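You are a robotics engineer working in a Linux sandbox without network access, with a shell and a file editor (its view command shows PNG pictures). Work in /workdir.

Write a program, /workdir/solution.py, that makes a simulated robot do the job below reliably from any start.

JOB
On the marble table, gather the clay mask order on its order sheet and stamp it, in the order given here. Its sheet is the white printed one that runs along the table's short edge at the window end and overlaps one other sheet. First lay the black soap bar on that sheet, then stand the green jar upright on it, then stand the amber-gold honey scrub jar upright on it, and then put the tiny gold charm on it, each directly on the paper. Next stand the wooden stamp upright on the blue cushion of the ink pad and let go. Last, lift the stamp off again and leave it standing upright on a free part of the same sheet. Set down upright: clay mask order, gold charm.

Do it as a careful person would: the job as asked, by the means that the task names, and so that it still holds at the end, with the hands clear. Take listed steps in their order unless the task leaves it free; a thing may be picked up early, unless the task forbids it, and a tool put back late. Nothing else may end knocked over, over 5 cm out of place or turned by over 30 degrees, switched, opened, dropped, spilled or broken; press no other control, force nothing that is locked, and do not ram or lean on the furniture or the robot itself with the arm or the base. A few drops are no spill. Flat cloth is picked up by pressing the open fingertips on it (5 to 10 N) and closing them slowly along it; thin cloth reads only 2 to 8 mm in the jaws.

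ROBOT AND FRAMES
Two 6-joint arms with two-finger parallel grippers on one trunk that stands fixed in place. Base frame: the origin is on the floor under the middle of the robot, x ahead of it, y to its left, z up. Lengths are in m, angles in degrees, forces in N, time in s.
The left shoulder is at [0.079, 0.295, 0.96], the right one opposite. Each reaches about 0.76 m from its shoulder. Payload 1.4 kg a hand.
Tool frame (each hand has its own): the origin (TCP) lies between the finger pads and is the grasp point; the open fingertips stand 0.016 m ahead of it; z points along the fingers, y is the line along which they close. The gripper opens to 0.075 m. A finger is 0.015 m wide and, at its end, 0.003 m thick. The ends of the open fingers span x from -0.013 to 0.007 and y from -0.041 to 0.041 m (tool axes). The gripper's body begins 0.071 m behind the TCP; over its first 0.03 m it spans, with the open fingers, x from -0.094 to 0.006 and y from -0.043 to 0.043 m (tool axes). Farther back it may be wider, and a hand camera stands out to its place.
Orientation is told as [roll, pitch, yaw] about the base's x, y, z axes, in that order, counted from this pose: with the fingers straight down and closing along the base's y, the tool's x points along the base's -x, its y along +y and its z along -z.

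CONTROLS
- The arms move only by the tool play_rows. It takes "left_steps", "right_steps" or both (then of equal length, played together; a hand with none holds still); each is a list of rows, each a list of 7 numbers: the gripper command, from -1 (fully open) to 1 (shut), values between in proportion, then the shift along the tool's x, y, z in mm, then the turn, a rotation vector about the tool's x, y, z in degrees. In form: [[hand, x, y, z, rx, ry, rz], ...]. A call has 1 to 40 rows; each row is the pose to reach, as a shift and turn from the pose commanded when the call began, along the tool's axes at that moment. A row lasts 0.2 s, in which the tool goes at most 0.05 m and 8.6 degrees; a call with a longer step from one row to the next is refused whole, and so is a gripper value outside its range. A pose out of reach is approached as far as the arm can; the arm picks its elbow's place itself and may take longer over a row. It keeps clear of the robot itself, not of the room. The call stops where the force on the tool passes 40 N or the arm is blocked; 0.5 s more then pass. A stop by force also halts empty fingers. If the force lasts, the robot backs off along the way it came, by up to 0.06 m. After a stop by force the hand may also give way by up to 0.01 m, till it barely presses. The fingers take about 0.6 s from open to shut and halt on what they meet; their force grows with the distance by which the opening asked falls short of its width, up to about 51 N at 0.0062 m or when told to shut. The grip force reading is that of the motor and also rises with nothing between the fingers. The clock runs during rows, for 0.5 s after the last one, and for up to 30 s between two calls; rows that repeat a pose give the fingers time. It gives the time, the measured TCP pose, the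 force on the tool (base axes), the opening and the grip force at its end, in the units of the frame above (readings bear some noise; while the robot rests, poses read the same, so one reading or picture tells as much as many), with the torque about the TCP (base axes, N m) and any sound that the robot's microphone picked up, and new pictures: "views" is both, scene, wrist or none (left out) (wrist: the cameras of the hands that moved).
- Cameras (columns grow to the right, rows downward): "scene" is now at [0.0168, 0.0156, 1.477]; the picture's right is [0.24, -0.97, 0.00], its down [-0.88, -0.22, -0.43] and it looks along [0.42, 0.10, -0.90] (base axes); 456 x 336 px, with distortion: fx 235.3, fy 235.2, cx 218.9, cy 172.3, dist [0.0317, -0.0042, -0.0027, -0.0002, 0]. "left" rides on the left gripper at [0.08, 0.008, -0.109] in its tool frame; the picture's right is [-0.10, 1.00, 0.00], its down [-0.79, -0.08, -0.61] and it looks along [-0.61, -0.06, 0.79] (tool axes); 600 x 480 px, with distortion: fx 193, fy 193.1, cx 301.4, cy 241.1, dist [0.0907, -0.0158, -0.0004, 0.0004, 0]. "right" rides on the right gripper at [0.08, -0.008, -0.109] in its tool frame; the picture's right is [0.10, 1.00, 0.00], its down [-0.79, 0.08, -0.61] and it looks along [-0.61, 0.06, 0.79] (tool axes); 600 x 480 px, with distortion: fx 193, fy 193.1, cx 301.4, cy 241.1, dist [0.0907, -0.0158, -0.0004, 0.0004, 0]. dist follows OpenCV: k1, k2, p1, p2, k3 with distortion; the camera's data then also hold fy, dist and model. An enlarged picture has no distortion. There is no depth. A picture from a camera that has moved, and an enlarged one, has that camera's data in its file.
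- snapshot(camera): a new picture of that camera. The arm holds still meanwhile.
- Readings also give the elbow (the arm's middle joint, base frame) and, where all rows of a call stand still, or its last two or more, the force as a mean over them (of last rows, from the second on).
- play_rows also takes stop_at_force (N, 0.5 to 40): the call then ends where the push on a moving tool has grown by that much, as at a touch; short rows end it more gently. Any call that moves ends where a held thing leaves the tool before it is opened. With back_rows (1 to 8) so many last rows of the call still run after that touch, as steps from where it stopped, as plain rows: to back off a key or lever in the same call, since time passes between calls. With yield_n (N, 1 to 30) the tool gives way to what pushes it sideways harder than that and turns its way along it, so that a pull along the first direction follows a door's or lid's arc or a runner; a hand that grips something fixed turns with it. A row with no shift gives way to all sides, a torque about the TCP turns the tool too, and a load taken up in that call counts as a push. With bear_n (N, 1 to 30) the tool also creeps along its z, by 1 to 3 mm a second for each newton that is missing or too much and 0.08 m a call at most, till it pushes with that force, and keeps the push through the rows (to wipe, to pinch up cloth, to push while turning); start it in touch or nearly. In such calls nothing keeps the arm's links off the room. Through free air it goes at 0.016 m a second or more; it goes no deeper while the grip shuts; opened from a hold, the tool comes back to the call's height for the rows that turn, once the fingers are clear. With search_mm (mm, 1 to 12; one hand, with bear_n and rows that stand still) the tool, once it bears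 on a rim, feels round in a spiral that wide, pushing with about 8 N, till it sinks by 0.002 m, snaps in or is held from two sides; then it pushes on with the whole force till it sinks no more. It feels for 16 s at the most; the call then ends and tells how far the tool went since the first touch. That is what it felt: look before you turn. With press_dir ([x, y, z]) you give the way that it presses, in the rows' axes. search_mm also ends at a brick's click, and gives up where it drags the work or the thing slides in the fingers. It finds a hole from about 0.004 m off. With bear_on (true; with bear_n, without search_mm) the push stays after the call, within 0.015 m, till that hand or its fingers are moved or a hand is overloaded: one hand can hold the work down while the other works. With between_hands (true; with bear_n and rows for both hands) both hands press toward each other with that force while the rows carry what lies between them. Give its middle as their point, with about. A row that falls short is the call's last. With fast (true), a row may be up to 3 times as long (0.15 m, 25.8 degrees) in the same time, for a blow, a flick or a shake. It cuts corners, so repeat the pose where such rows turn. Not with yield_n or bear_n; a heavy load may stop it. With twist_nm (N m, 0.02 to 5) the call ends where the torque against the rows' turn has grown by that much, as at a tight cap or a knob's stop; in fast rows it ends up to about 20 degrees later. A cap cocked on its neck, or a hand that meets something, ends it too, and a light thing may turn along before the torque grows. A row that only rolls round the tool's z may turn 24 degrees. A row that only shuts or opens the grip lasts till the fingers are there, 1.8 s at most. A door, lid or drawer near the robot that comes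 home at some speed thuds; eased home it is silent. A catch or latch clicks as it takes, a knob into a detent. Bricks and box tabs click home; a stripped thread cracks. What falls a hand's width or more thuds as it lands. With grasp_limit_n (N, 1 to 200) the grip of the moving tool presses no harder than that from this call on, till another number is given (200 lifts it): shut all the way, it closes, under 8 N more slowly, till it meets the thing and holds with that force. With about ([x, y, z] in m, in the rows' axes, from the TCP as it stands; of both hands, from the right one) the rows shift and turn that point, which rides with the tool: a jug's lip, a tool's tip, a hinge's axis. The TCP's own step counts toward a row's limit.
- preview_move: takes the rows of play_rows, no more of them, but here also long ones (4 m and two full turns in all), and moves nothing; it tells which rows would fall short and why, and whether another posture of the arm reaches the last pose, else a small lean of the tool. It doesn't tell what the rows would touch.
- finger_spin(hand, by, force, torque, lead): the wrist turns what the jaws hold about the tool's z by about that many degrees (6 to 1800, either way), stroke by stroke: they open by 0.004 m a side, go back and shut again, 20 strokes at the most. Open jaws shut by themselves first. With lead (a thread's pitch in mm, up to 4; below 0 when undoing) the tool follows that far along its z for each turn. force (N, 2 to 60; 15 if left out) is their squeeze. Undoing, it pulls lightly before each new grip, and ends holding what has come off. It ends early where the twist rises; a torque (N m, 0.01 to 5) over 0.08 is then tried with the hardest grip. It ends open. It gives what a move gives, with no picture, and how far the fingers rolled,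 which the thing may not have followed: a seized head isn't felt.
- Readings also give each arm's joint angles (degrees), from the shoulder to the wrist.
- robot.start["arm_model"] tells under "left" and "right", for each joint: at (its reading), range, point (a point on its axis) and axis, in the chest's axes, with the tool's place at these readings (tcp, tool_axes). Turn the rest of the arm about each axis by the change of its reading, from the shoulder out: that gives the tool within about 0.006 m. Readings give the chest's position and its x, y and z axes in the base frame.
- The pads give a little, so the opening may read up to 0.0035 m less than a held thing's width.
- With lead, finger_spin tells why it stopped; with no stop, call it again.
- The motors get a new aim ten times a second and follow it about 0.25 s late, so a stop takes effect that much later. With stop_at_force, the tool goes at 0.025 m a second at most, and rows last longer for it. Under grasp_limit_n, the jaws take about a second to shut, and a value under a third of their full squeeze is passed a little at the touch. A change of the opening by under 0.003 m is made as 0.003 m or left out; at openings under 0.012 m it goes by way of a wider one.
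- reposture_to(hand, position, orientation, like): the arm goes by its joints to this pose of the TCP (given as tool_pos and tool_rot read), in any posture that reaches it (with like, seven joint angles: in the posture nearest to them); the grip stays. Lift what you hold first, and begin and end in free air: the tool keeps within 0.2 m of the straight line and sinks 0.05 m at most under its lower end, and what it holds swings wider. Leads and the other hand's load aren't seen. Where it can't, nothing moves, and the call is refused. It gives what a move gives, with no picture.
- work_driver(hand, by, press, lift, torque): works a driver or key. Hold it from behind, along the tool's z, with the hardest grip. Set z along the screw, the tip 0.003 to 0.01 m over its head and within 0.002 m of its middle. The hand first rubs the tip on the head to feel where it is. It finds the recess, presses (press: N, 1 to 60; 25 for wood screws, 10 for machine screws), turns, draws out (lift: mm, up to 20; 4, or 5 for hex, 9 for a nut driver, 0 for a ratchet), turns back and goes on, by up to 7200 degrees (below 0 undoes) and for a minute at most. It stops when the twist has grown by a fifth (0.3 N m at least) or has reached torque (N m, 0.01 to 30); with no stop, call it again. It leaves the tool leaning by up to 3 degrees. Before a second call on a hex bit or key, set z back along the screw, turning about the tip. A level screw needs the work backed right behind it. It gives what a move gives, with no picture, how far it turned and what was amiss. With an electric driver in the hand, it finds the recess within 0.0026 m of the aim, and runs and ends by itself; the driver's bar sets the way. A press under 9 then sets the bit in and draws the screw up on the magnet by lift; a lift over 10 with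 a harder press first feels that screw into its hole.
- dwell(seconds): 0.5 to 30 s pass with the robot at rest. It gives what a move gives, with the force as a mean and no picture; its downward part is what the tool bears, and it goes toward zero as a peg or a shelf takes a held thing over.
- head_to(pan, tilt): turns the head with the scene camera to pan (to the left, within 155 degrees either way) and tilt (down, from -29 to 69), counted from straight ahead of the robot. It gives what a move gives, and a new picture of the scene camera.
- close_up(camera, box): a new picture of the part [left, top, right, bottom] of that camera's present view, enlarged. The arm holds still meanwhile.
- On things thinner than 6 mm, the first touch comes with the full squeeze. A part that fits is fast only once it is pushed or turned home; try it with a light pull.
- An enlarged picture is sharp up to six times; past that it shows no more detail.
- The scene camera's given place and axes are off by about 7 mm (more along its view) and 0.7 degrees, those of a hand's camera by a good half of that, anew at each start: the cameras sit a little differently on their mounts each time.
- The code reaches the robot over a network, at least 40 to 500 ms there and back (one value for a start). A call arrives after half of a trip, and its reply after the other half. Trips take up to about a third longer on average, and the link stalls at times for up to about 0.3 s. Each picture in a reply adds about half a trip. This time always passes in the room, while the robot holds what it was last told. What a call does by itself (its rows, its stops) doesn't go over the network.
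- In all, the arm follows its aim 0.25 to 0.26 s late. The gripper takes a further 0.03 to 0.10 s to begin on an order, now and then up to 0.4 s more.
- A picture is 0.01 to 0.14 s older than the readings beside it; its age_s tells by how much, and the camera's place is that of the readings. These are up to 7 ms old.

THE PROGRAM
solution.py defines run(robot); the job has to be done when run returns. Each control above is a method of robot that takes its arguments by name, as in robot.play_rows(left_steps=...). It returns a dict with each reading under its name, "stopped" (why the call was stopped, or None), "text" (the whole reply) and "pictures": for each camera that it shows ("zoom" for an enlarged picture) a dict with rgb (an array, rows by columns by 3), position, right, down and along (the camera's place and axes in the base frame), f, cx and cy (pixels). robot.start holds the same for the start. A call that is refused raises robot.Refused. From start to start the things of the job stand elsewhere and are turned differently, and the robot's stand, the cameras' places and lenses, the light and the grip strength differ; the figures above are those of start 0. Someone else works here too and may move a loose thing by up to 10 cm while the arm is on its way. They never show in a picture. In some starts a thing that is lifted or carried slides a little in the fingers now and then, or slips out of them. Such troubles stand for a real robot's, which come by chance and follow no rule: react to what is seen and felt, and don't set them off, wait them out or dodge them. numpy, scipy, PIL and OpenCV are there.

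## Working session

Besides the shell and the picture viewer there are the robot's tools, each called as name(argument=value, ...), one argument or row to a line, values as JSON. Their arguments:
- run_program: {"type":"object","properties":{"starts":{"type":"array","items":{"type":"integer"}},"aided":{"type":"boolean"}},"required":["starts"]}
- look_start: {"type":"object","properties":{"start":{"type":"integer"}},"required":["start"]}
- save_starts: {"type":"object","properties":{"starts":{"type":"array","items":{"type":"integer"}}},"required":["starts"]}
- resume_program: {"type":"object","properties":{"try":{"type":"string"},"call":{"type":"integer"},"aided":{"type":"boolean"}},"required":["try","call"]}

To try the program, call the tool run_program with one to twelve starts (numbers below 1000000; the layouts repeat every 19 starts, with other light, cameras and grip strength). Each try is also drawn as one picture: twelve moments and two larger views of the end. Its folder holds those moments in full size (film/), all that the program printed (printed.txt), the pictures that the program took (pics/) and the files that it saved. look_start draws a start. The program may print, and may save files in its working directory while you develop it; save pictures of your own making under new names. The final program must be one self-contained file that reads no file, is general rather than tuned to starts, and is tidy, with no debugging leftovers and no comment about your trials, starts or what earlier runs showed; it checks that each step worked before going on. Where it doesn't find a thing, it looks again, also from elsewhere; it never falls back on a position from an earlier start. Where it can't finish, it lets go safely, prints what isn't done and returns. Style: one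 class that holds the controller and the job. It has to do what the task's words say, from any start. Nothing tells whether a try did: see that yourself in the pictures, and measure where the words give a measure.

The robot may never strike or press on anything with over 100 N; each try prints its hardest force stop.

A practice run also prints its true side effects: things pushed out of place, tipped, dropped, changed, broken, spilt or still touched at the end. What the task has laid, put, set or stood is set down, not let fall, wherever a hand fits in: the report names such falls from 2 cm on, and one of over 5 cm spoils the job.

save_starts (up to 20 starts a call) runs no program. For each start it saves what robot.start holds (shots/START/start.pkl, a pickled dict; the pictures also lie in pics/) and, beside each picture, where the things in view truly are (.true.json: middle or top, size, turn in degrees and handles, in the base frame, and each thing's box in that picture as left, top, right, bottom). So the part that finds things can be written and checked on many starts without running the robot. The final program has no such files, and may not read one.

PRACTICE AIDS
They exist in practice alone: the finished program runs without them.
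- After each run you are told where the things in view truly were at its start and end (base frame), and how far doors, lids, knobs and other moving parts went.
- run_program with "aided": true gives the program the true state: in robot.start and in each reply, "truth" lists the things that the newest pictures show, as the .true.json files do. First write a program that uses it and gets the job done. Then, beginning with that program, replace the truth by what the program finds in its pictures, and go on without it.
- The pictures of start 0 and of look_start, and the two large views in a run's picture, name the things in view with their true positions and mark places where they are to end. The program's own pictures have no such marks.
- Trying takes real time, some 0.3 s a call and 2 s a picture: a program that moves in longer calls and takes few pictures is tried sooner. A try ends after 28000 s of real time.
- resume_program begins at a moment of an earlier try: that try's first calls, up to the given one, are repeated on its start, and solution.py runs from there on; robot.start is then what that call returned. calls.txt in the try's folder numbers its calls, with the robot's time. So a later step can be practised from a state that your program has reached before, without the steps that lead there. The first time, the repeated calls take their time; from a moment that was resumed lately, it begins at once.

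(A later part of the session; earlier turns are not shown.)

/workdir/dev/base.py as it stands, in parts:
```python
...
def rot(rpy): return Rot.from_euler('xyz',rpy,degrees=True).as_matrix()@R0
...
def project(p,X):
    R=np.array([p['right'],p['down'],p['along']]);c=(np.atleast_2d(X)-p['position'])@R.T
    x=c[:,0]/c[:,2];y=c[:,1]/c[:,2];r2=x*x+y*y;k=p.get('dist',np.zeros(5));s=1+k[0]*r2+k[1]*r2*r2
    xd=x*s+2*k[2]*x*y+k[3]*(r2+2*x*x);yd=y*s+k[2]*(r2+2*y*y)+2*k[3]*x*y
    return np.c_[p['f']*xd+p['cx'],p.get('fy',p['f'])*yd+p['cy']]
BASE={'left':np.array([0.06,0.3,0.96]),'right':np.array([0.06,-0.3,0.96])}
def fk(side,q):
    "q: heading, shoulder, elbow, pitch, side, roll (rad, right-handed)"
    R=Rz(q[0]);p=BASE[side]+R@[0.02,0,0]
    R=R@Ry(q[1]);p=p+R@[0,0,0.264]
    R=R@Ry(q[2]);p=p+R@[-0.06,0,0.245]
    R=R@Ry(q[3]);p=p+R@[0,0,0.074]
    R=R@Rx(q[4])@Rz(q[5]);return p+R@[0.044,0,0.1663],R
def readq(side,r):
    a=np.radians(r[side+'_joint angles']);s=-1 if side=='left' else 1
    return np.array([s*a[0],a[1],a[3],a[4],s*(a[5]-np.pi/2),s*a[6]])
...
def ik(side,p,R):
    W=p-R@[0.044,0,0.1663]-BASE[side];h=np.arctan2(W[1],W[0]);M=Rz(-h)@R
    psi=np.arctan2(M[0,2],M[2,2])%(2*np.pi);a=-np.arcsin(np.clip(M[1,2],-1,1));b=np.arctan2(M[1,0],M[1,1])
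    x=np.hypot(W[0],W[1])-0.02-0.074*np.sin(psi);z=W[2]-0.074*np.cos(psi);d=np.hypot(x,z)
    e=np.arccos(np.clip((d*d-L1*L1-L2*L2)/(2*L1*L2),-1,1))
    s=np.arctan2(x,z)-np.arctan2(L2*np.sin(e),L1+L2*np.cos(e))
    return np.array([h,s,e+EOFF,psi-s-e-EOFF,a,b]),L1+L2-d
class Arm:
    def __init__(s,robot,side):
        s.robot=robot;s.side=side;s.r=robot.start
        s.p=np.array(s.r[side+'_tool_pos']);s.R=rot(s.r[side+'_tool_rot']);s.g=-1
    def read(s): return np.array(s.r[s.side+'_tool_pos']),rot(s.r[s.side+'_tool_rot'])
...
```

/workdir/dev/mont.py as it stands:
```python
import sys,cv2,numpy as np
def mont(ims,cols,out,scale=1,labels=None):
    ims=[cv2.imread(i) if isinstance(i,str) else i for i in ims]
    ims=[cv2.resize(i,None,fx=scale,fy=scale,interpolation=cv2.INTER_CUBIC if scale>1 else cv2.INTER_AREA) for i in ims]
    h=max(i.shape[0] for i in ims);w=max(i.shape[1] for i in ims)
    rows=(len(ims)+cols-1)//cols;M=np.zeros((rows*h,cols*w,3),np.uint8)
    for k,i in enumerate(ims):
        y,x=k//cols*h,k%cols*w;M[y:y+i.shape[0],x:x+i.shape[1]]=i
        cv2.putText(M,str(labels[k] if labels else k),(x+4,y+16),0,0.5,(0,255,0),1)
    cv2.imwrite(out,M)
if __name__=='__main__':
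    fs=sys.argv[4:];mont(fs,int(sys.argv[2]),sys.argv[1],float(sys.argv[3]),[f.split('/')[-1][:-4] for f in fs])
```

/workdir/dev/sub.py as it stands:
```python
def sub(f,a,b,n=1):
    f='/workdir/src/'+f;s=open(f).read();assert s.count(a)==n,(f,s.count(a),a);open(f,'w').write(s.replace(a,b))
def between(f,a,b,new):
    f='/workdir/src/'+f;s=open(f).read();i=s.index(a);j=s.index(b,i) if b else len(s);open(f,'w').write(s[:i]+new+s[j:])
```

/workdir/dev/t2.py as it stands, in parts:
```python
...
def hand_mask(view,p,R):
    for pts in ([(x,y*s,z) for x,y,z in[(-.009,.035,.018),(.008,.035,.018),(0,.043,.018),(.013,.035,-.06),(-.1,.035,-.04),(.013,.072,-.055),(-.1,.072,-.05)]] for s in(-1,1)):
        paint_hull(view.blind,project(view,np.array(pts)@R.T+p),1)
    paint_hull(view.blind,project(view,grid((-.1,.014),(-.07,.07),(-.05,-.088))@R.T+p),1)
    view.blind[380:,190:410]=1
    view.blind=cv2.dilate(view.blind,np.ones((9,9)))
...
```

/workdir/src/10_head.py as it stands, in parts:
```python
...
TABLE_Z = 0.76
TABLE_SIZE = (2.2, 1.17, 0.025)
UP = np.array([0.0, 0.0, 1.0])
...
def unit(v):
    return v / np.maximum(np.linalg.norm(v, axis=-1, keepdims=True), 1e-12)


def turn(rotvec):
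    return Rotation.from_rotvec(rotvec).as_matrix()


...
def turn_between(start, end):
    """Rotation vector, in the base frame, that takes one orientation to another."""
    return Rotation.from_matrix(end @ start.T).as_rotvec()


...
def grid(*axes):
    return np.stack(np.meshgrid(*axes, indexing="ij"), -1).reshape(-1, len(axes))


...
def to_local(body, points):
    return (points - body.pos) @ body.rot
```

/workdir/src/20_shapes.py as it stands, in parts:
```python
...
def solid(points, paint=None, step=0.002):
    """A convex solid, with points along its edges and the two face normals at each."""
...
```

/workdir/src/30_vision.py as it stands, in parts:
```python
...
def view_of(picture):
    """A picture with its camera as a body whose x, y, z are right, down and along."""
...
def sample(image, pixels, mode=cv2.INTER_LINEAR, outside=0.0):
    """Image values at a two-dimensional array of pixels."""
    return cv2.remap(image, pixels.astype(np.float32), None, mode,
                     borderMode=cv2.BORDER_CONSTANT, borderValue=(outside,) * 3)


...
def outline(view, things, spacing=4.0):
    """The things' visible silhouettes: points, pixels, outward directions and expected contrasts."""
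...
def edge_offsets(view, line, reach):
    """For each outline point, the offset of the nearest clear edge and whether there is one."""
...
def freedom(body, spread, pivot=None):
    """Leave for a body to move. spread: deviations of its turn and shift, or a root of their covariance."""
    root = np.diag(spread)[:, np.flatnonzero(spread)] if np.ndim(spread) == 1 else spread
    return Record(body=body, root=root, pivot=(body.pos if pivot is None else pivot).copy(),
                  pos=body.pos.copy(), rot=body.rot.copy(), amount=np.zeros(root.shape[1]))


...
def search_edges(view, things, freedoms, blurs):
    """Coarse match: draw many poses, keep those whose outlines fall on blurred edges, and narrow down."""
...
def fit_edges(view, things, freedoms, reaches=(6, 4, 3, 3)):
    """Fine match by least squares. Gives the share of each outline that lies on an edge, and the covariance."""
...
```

View /workdir/v/a.png

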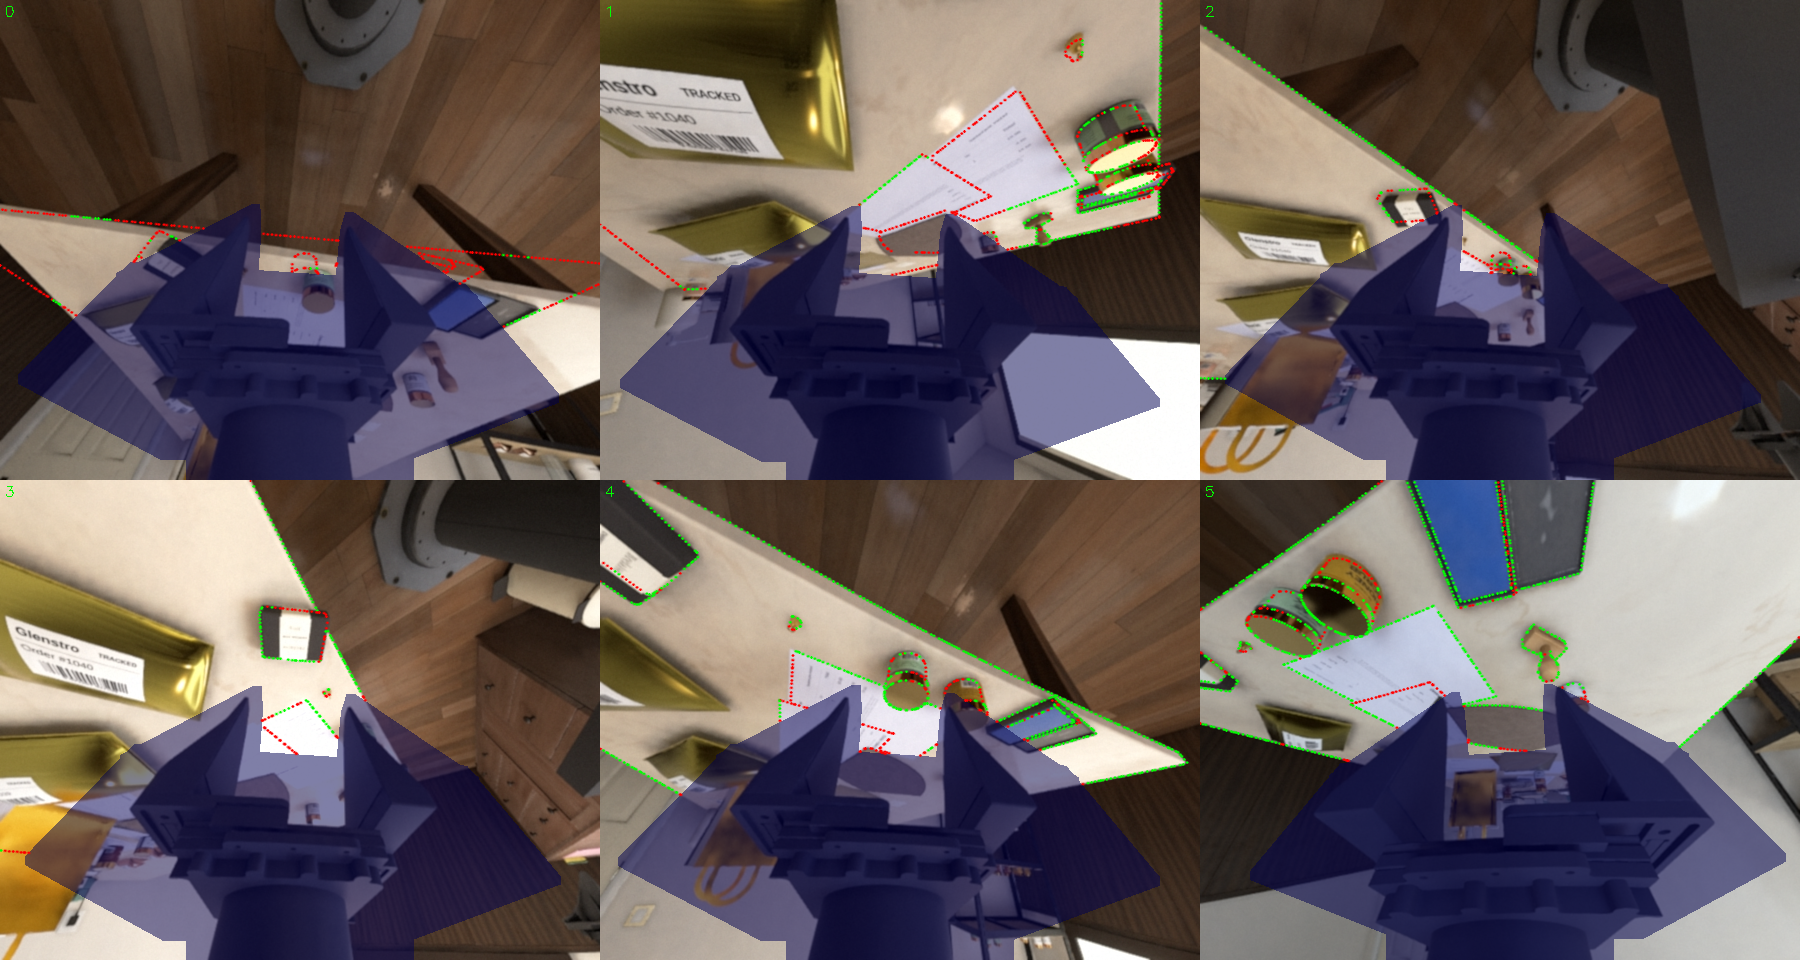

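```bash
cd /workdir; python3 - <<'EOF'
exec(open('dev/sub.py').read())
sub('10_head.py','(2.2, 1.17, 0.025)','(2.2, 1.156, 0.025)')
EOF
sed -i 's/^    line=outline(top,allt);off.*$/    return top,allt/' dev/t1.py; python3 dev/t1.py | cut -c1-330
python3 - <<'EOF'
s=open('/workdir/dev/t2.py').read()
s=s.replace("(.013,.072,-.055),(-.1,.072,-.05)","(.008,.066,-.055),(-.1,.066,-.05)").replace("grid((-.1,.014),(-.07,.07),(-.05,-.088))","grid((-.1,.008),(-.05,.05),(-.06,-.08))").replace("(-.1,.035,-.04)","(-.06,.035,-.035)").replace("(-.1,.066,-.05)","(-.06,.066,-.05)")
open('/workdir/dev/t2.py','w').write(s)
EOF
python3 dev/t2.py | cut -c1-20
cat > dev/t3.py <<'EOF'
exec(open('/workdir/dev/lib.py').read())
import base
np.set_printoptions(precision=1)
def jac(sd,q):
    p,R=base.fk(sd,q);J=[]
    for i in range(6):
        d=q.copy();d[i]+=1e-5;p2,R2=base.fk(sd,d);J.append(np.r_[turn_between(R,R2),p2-p]/1e-5)
    return np.array(J).T
U=np.array([57.3]*3+[1000]*3)
for s in (7,4):
  out=pickle.load(open(f'dev/err{s}.pkl','rb'))
  for side in('left','right'):
    D=[o for o in out if o[0]==side and o[3]>0.72]
    Y=np.array([o[2] for o in D]);print(s,side,len(D),'mean',Y.mean(0)*U,'sd',Y.std(0)*U,'meas',np.median([np.sqrt(np.diag(o[4])) for o in D],0)*U)
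    for model in ('offs','offs+lin'):
        A=[];W=[]
        for sd,q,tw,sh,C,p,R in D:
            J=jac(sd,q);M=np.zeros((6,6));M[:3,:3]=R;M[3:,3:]=R
            G=np.zeros((6,4));G[3:,:3]=np.eye(3);G[:,3]=np.r_[UP,np.cross(UP,p-[0,0,0])]
            cols=[J*0.05,M*np.array([.005]*3+[.003]*3),G*np.array([.007,.007,.003,.01])]
            if model!='offs':
                qm=q-np.mean([o[1] for o in D],0)
                cols+=[J*qm*0.03,J*J[5]*0.1]
            A.append(np.hstack(cols));W.append(np.linalg.inv(np.linalg.cholesky(C+np.diag((np.array([.2]*3+[1]*3)/U)**2))))
        AW=np.vstack([w@a for w,a in zip(W,A)]);yw=np.concatenate([w@y for w,y in zip(W,Y)])
        x=np.linalg.solve(AW.T@AW+np.eye(AW.shape[1]),AW.T@yw);res=Y-np.array(A)@x
        print('   ',model,'res',res.std(0)*U,'offsets',x[:6]*0.05*57.3,'mount',x[6:12]*np.array([.005]*3+[.003]*3)*U, x[16:])
    E=np.array([np.linalg.solve(jac(o[0],o[1]),r) for o,r in zip(D,res)]);print('    joint res',E.std(0)*57.3)
EOF
python3 dev/t3.py
```

```text
cam [ 0.2841 -0.6031 -0.2875] {'table': 0.75, 'order sheet': 0.12, 'other sheet': 0.43, 'ink pad': 0.83, 'green jar': 0.85, 'amber jar': 0.8, 'soap': 0.96, 'stamp': 0.9, 'cream jar': 0.89, 'charm': 1.0} [0.88, 0.93, 0.93, 0.86, 0.92, 0.93, 0.84]
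[('order sheet', [40.6, 27.5]), ('ink pad', [5.5, 4.6]), ('green jar', [2.1, 3.8]), ('amber jar', [3.6, 4.5]), ('soap', [1.4, 4.9]), ('stamp', [4.6, 3.8]), ('cream jar', [5.8, 3.9]), ('charm', [3.2, 3.7])]
cam [ 0.0735  0.4025 -0.0777] {'table': 0.72, 'order sheet': 0.64, 'other sheet': 0.43, 'ink pad': 0.87, 'green jar': 0.78, 'amber jar': 0.8, 'soap': 0.91, 'stamp': 0.96, 'cream jar': 0.77, 'charm': 0.9} [0.83, 0.81, 0.78, 0.79, 0.82, 0.8, 0.91]
[('order sheet', [2.6, 14.1]), ('ink pad', [1.0, 14.7]), ('green jar', [2.4, 8.5]), ('amber jar', [2.1, 10.1]), ('soap', [2.5, 5.1]), ('stamp', [4.9, 16.3]), ('cream jar', [11.1, 19.8]), ('charm', [2.6, 6.4])]
cam [-0.0858  0.8445 -0.1691] {'table': 0.96, 'order sheet': 1.0, 'other sheet': 0.43, 'ink pad': 0.84, 'green jar': 0.89, 'amber jar': 0.79, 'soap': 1.0, 'stamp': 0.91, 'cream jar': 0.95, 'charm': 1.0} [0.9, 0.84, 0.85, 0.84, 0.95, 0.93, 0.9]
[('order sheet', [-8.2, 0.2]), ('ink pad', [-7.7, -0.1]), ('green jar', [-7.2, 0.3]), ('amber jar', [-7.1, 0.7]), ('soap', [-7.3, 1.2]), ('stamp', [-8.7, -0.3]), ('cream jar', [-9.0, -0.8]), ('charm', [-6.2, 1.0])]
19 14.22033023834228
7 13.977867364883423
4 14.90313458442688 
7 left 19 mean [-2.  -0.7  1.1  8.6  9.1  2.4] sd [0.3 0.6 0.3 2.9 7.5 4.7] meas [0.1 0.1 0.1 0.3 0.4 0.4]
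    offs res [0.3 0.3 0.2 1.9 2.  1.4] offsets [ 0.5  0.9 -0.  -2.5  1.3 -0.9] mount [  0.2   0.4  -0.  -13.3   2.2   3.2] []
    offs+lin res [0.3 0.3 0.3 1.5 1.3 1.2] offsets [ 0.6  1.1 -0.9 -1.8  1.2 -0.8] mount [  0.3   0.4  -0.  -11.8   1.7   4.7] [ 0.4  0.8  0.5  0.3  0.2 -0.   0.   0.3 -0.3 -0.2  0.   0. ]
    joint res [0.4 0.6 0.9 0.7 0.4 0.5]
7 right 17 mean [-2.8  6.5 -1.6 -6.7 -8.7 -8.5] sd [1.7 0.9 0.3 3.3 8.1 5.4] meas [0.1 0.1 0.1 0.3 0.5 0.5]
    offs res [0.3 0.5 0.3 1.6 1.5 2.9] offsets [-0.6  0.  -1.3  8.3 -0.6  2. ] mount [ 0.5  0.2 -0.   5.6  5.8 -1.2] []
    offs+lin res [0.3 0.4 0.2 1.2 1.5 2.9] offsets [-0.4 -1.5 -1.   9.  -0.5  2.2] mount [ 0.5  0.2 -0.   5.2  4.4  0.8] [-0.1  0.8  0.8  0.6 -0.6 -0.2  0.  -0.5  0.7 -2.   0.7  0. ]
    joint res [0.2 1.2 2.4 1.6 0.2 0.3]
4 left 24 mean [-0.1  2.7  2.6 -8.5  4.  -5.5] sd [0.8 1.  0.3 1.6 3.5 3.1] meas [0.1 0.1 0.1 0.3 0.3 0.3]
    offs res [0.2 0.2 0.2 0.8 1.  1. ] offsets [ 0.2  0.2  0.4  2.3 -0.5 -2.9] mount [ 0.5 -0.2 -0.   1.2 -0.4 -4.3] []
    offs+lin res [0.2 0.2 0.2 0.7 1.  0.9] offsets [ 0.2  0.7 -0.9  2.9 -0.4 -2.9] mount [ 0.4 -0.3 -0.   1.5 -0.3 -1.5] [-0.   0.3 -0.1 -0.3 -0.4 -0.1  0.   0.3 -0.6  0.2  0.4  0. ]
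    joint res [0.2 0.3 0.4 0.3 0.2 0.3]
4 right 24 mean [-1.  -0.4  1.8 -3.8  3.3 -3.7] sd [0.4 0.4 0.2 1.3 2.  1.2] meas [0.  0.1 0.  0.3 0.3 0.3]
    offs res [0.2 0.1 0.2 0.5 1.  1.1] offsets [ 0.4  0.1  0.2  0.1  0.3 -1.8] mount [ 0.2 -0.2 -0.  -2.9  1.8  2.1] []
    offs+lin res [0.2 0.1 0.1 0.4 0.8 0.9] offsets [ 0.4 -0.1  0.5  0.1  0.3 -1.8] mount [ 0.1 -0.2 -0.  -2.8  1.8  2.9] [-0.1  0.2 -0.1 -0.1 -0.  -0.1  0.   0.1  0.  -0.1 -0.3 -0. ]
    joint res [0.1 0.2 0.2 0.1 0.2 0.1]
```

```bash
cd /workdir; python3 - <<'EOF'
import sys;sys.path.insert(0,'dev')
from base import *
np.set_printoptions(precision=2,suppress=True,linewidth=200)
for s in (19,7,4):
  log=pickle.load(open(f'runs/006_start{s}/log.pkl','rb'))
  for side in BASE:
    W=[w for w in log['wrist'] if w[0]==side]
    qc=np.array([ik(side,p,R)[0] for _,p,R,r in W]);qr=np.array([readq(side,r) for *_,r in W])
    d=np.degrees(np.diff(qc,axis=0));e=np.degrees(qr-qc)[1:]
    o=[]
    for j in range(6):
        m=abs(d[:,j])>3;A=np.c_[np.ones(m.sum()),-np.sign(d[m,j])];x=np.linalg.lstsq(A,e[m,j],rcond=None)[0];o.append((*x,(e[m,j]-A@x).std()))
    o=np.array(o);print(s,side,'bias',o[:,0],'lag',o[:,1],'res',o[:,2])
EOF
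python3 - <<'EOF'
exec(open('/workdir/dev/lib.py').read())
import base
ims=[]
for s,c in((0,'left'),(5,'right')):
    d=pickle.load(open(f'shots/{s}/start.pkl','rb'));im=d['pictures'][c]['rgb'][195:365,110:490,::-1]
    im=cv2.resize(np.clip(im*1.8,0,255).astype(np.uint8),None,fx=3,fy=3,interpolation=cv2.INTER_CUBIC)
    ims.append(im)
mont(ims,1,'v/a.png')
EOF
```

```text
19 left bias [ 0.03  0.07 -0.05  0.1   0.06  0.05] lag [0.09 0.64 0.43 0.4  0.38 0.38] res [0.14 0.35 0.59 0.42 0.15 0.17]
19 right bias [ 0.14 -0.02  0.13 -0.03 -0.05  0.09] lag [0.15 0.61 0.41 0.1  0.35 0.34] res [0.2  0.32 0.43 0.35 0.17 0.18]
7 left bias [-0.   -0.2   0.42 -0.11 -0.04 -0.01] lag [0.13 0.73 0.69 0.28 0.35 0.38] res [0.18 0.35 0.45 0.32 0.19 0.2 ]
7 right bias [ 0.08  0.09  0.16 -0.15  0.14  0.01] lag [0.07 0.67 0.38 0.36 0.34 0.25] res [0.14 0.4  0.58 0.38 0.15 0.17]
4 left bias [-0.01 -0.06  0.18 -0.09  0.04 -0.06] lag [0.14 0.74 0.49 0.37 0.41 0.27] res [0.15 0.4  0.49 0.39 0.14 0.17]
4 right bias [ 0.08 -0.03  0.13 -0.14 -0.01  0.01] lag [0.14 0.53 0.2  0.32 0.35 0.31] res [0.16 0.33 0.65 0.4  0.15 0.17]
```

View /workdir/v/a.png

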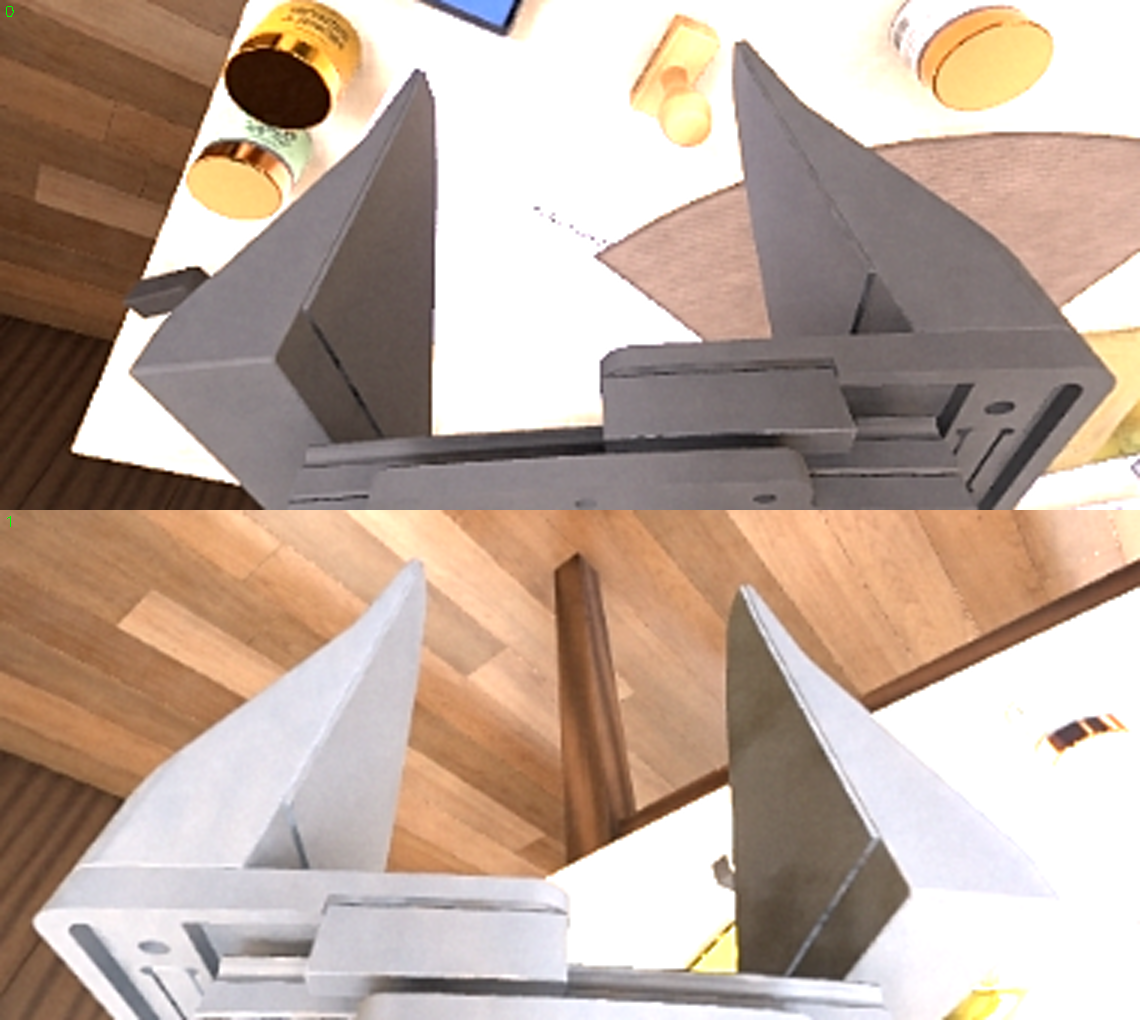

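```bash
cd /workdir; cat > dev/t4.py <<'EOF'
exec(open('/workdir/dev/lib.py').read())
import base
from scipy.optimize import least_squares
Z=[0.016,0.0,-0.035]
def pieces(par,opening):
    z=[0.016,par[0],-0.035];xb=par[1:4];t=par[4:7];xf=[par[7],par[8],0.007];out=[]
    for s in(-1,1):
        sec=[[(xf[i],s*opening/2,z[i]),(xf[i],s*(opening/2+t[i]),z[i]),(xb[i],s*opening/2,z[i]),(xb[i],s*(opening/2+0.002),z[i])] for i in range(3)]
        out+=[np.array(sec[0]+sec[1]),np.array(sec[1]+sec[2])]
    return out
par=np.array([-0.004,-0.005,-0.022,-0.052,0.002,0.008,0.026,0.005,0.006])
def cams():
    for s in range(20):
        d=pickle.load(open(f'shots/{s}/start.pkl','rb'))
        for sd in('left','right'): yield (s,sd),d,sd
data=[]
for rnd in range(2):
  data=[]
  for key,d,sd in cams():
    v=view_of(d['pictures'][sd]);tool=Record(pos=np.array(d[sd+'_tool_pos']),rot=base.rot(d[sd+'_tool_rot']))
    v.pos=to_local(tool,v.pos);v.rot=tool.rot.T@v.rot
    sol=[solid(p,None,0.001) for p in pieces(par,0.075)]
    for p in sol:
        k=(p.at[:,2]>-0.034)&(abs(p.at[:,2]-par[0])>2e-4);p.at,p.along,p.faces=p.at[k],p.along[k],(p.faces[0][k],p.faces[1][k])
    f=Record(name='f',solids=sol,pos=np.zeros(3),rot=np.eye(3))
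    p0,R0=v.pos.copy(),v.rot.copy()
    fr=[freedom(v,np.array([.004]*3+[.003]*3))];search_edges(v,[f],fr,(4,3,2));fit=fit_edges(v,[f],fr)
    line=outline(v,[f],2);off,seen=edge_offsets(v,line,3)
    if fit.share>0.6: data.append((key,v,p0,R0,(line.pixels+off[:,None]*line.normals)[seen],fr[0].amount,fit.share))
  def sd_hull(h,pts):
    h=cv2.convexHull(h.astype(np.float32),returnPoints=False)[:,0],h;h=h[1][h[0]];e=unit(np.roll(h,-1,0)-h);n=np.c_[e[:,1],-e[:,0]]
    n*=np.sign(((h-h.mean(0))*n).sum(1))[:,None];return ((pts[:,None]-h)*n).sum(-1).max(1)
  S=np.array([.004]*3+[.003]*3)
  def res1(par,a,D):
    key,v,p0,R0,pts=D[:5];v.pos=p0+a[3:]*S[3:];v.rot=turn(a[:3]*S[:3])@R0
    return np.r_[np.min([sd_hull(project(v,p),pts) for p in pieces(par,0.075)],0)/0.5,a]
  A=[D[5].copy() for D in data];par0=par.copy()
  for it in range(4):
    H=np.eye(9)/0.003**2;g=(par-par0)/0.003**2;keep=[]
    for a,D in zip(A,data):
        r=res1(par,a,D);Jp=np.array([(res1(par+1e-5*e,a,D)-r)/1e-5 for e in np.eye(9)]).T;Ja=np.array([(res1(par,a+1e-3*e,D)-r)/1e-3 for e in np.eye(6)]).T
        w=1/(1+r**2);w[-6:]=4;w/=4;Haa=np.linalg.inv(Ja.T*w@Ja);Hpa=Jp.T*w@Ja
        H+=Jp.T*w@Jp-Hpa@Haa@Hpa.T;g+=Jp.T*w@r-Hpa@Haa@(Ja.T*w@r);keep.append((Haa,Hpa,Ja.T*w@r))
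    dp=-np.linalg.solve(H,g);par=par+dp
    for a,(Haa,Hpa,ga) in zip(A,keep): a-=Haa@(ga+Hpa.T@dp)
  T=np.array([to_local(D[1],np.array([0,0,0.]))@D[3].T+D[2] for D in data])*1000
  print(len(data),par*1000,np.median(abs(np.concatenate([res1(par,a,D)[:-6] for a,D in zip(A,data)])))*0.5,'tcp shift',T.mean(0),T.std(0),np.mean([D[6] for D in data]))
EOF
python3 dev/t4.py
```

```text
21 [ -4.5371  -7.7268 -23.0866 -43.4086   2.5493   8.6098  23.0785   3.7951   4.4941] 0.3435631269935171 tcp shift [-0.5225 -0.0641 -1.1045] [3.5707 2.4894 2.9627] 0.6507569981615272
38 [ -7.9297  -6.461  -24.3022 -41.3159   5.212    8.244   21.5027   3.1576   5.4259] 0.28900072886624517 tcp shift [-0.9448 -0.181  -0.9299] [3.4603 2.4487 4.0264] 0.7614937294111295
```

```bash
cd /workdir; cat >> dev/t4.py <<'EOF'
ims=[]
for a,D in list(zip(A,data))[0:12:2]:
    res1(par,a,D);v=D[1];k=5
    im=cv2.resize(np.clip(v.rgb[205:300,190:410,::-1]*1.3,0,255).astype(np.uint8),None,fx=k,fy=k,interpolation=cv2.INTER_CUBIC)
    for p in pieces(par,0.075):
        h=cv2.convexHull((((project(v,p)-[190,205]+0.5)*k-0.5)*8).astype(np.int32));cv2.polylines(im,[h],True,(0,255,0),1,cv2.LINE_AA,3)
    ims.append(im)
mont(ims[:2],1,'v/a.png')
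EOF
python3 dev/t4.py
```

```text
21 [ -4.5371  -7.7268 -23.0866 -43.4086   2.5493   8.6098  23.0785   3.7951   4.4941] 0.3435631269935171 tcp shift [-0.5225 -0.0641 -1.1045] [3.5707 2.4894 2.9627] 0.6507569981615272
38 [ -7.9297  -6.461  -24.3022 -41.3159   5.212    8.244   21.5027   3.1576   5.4259] 0.28900072886624517 tcp shift [-0.9448 -0.181  -0.9299] [3.4603 2.4487 4.0264] 0.7614937294111295
```

View /workdir/v/a.png

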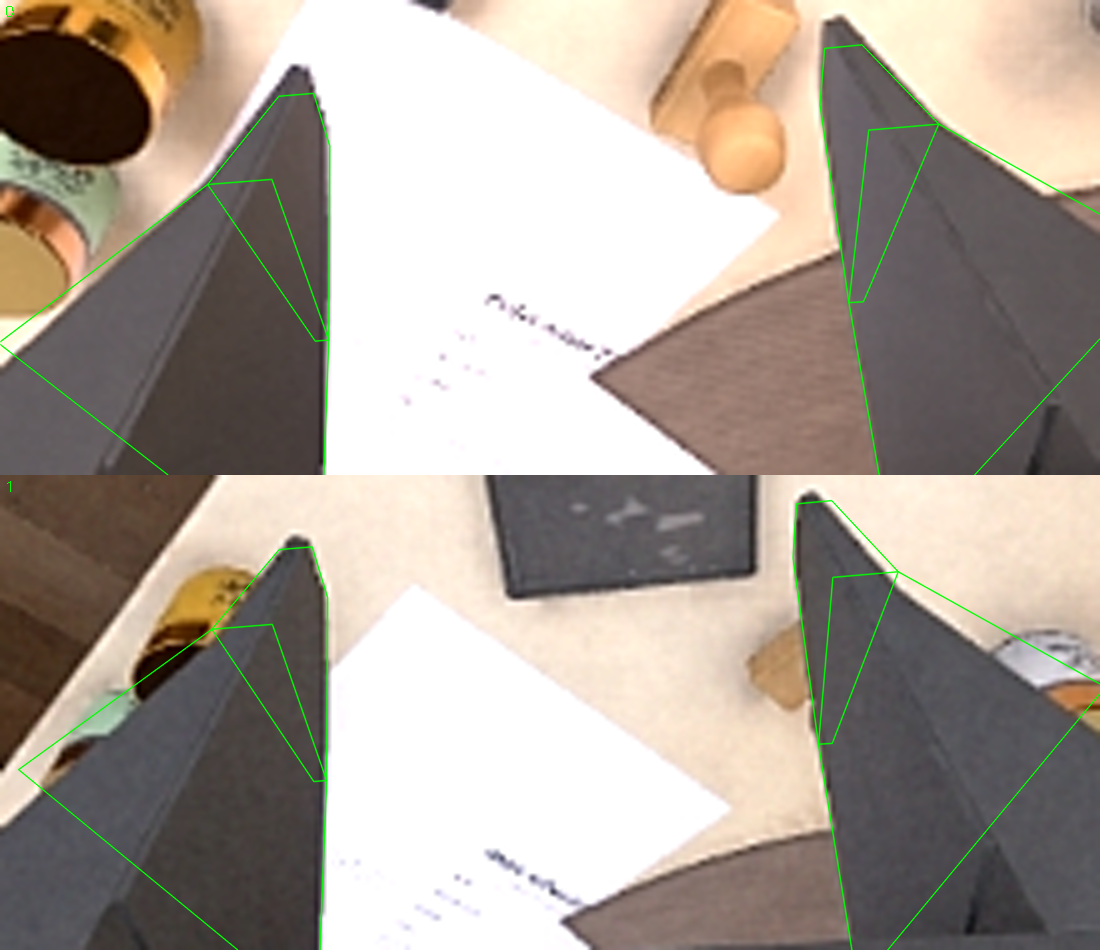

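```bash
cd /workdir; cat > src/45_hand.py <<'EOF'

# ---------------------------------------------------------------- the hand

FULL_OPENING = 0.075
FINGERTIP = np.array([0.0065, 0.0012, 0.016])  # in the tool frame, with y counted from the pad


def fingertip_shift(lightness, camera):
    """Where the TCP is seen in the tool frame, from the open fingertips against a light ground, or None."""
    zoom, seen = 4, []
    tips = np.array([FINGERTIP * [1, side, 1] + [0, side * FULL_OPENING / 2, 0] for side in (-1, 1)])
    for expected in project(camera, tips):
        window = np.dstack(np.meshgrid(*[np.arange(-24, 24, 1 / zoom)] * 2)) + expected
        patch = sample(lightness, window, cv2.INTER_CUBIC)
        dark, light = np.percentile(patch, [4, 60])
        _, labels, stats, _ = cv2.connectedComponentsWithStats((patch < (dark + light) / 2).astype(np.uint8))
        finger = np.bincount(labels[-1], minlength=2)[1:].argmax() + 1
        if light < 1.6 * dark or finger >= len(stats) or stats[finger, cv2.CC_STAT_TOP] == 0:
            return None
        row = stats[finger, cv2.CC_STAT_TOP]
        columns = np.flatnonzero(labels[min(row + zoom, len(labels) - 1)] == finger)
        if not 0 < len(columns) < 7 * zoom:
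            return None
        seen.append([window[row, columns, 0].mean(), window[row, 0, 1] - 0.3])
    shift = np.zeros(3)
    for _ in range(4):
        misfit = (seen - project(camera, tips + shift)).ravel()
        rates = [(project(camera, tips + shift + 1e-5 * axis) - project(camera, tips + shift)).ravel() / 1e-5
                 for axis in np.eye(3)]
        shift += np.linalg.lstsq(np.transpose(rates), misfit, rcond=None)[0]
    return shift if np.abs(misfit).max() < 1.5 and np.linalg.norm(shift) < 0.016 else None

EOF
cat > dev/t4.py <<'EOF'
exec(open('/workdir/dev/lib.py').read())
import base
np.set_printoptions(precision=1)
def local(r,sd):
    v=view_of(r['pictures'][sd]);tool=Record(pos=np.array(r[sd+'_tool_pos']),rot=base.rot(r[sd+'_tool_rot']))
    v.pos=to_local(tool,v.pos);v.rot=tool.rot.T@v.rot;return v
T=[]
for s in range(20):
    d=pickle.load(open(f'shots/{s}/start.pkl','rb'));v=local(d,'left');t=fingertip_shift(v.rgb.mean(-1),v)
    if t is not None: T.append(t*1000)
print(v.pos*1000,len(T),np.mean(T,0),np.std(T,0),'along view',np.mean(T,0)@v.rot,np.std(np.array(T)@v.rot,0))
for s in (19,7,4):
    log=pickle.load(open(f'runs/006_start{s}/log.pkl','rb'))
    for side in('left','right'):
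        V=[local(r,sd) for sd,_,_,r in log['wrist'] if sd==side]
        T=[fingertip_shift(np.max([v.rgb.mean(-1) for v in V[i:i+3]],0),V[0]) for i in range(0,24,3)]
        T=np.array([t for t in T if t is not None])*1000;print(s,side,len(T),T.mean(0),T.std(0))
EOF
python3 dev/t4.py
```

```text
[  80.4    8.  -109.9] 6 [ 0.8 -0.1 -0.8] [2.6 1.2 3.4] along view [-0.2 -0.1 -1.2] [1.2 2.5 3.5]
19 left 5 [-1.2 -2.  -2. ] [0.1 0.1 0.4]
19 right 7 [ 3.  -5.8 -9.8] [0.1 0.  0.1]
7 left 0 nan nan
7 right 6 [-3.4 -4.1 -1.6] [0.1 0.1 0.1]
4 left 8 [ 0.8  1.3 -1.4] [0.1 0.  0.1]
4 right 8 [ 5.1 -1.2 -6.7] [0.1 0.  0.1]/workdir/dev/t4.py:17: RuntimeWarning: Mean of empty slice.
  T=np.array([t for t in T if t is not None])*1000;print(s,side,len(T),T.mean(0),T.std(0))
numpy/_core/_methods.py:144: RuntimeWarning: invalid value encountered in scalar divide
  ret = ret.dtype.type(ret / rcount)
numpy/_core/_methods.py:222: RuntimeWarning: Degrees of freedom <= 0 for slice
  ret = _var(a, axis=axis, dtype=dtype, out=out, ddof=ddof,
numpy/_core/_methods.py:180: RuntimeWarning: invalid value encountered in divide
  arrmean = um.true_divide(arrmean, div, out=arrmean,
numpy/_core/_methods.py:214: RuntimeWarning: invalid value encountered in scalar divide
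  ret = ret.dtype.type(ret / rcount)
```

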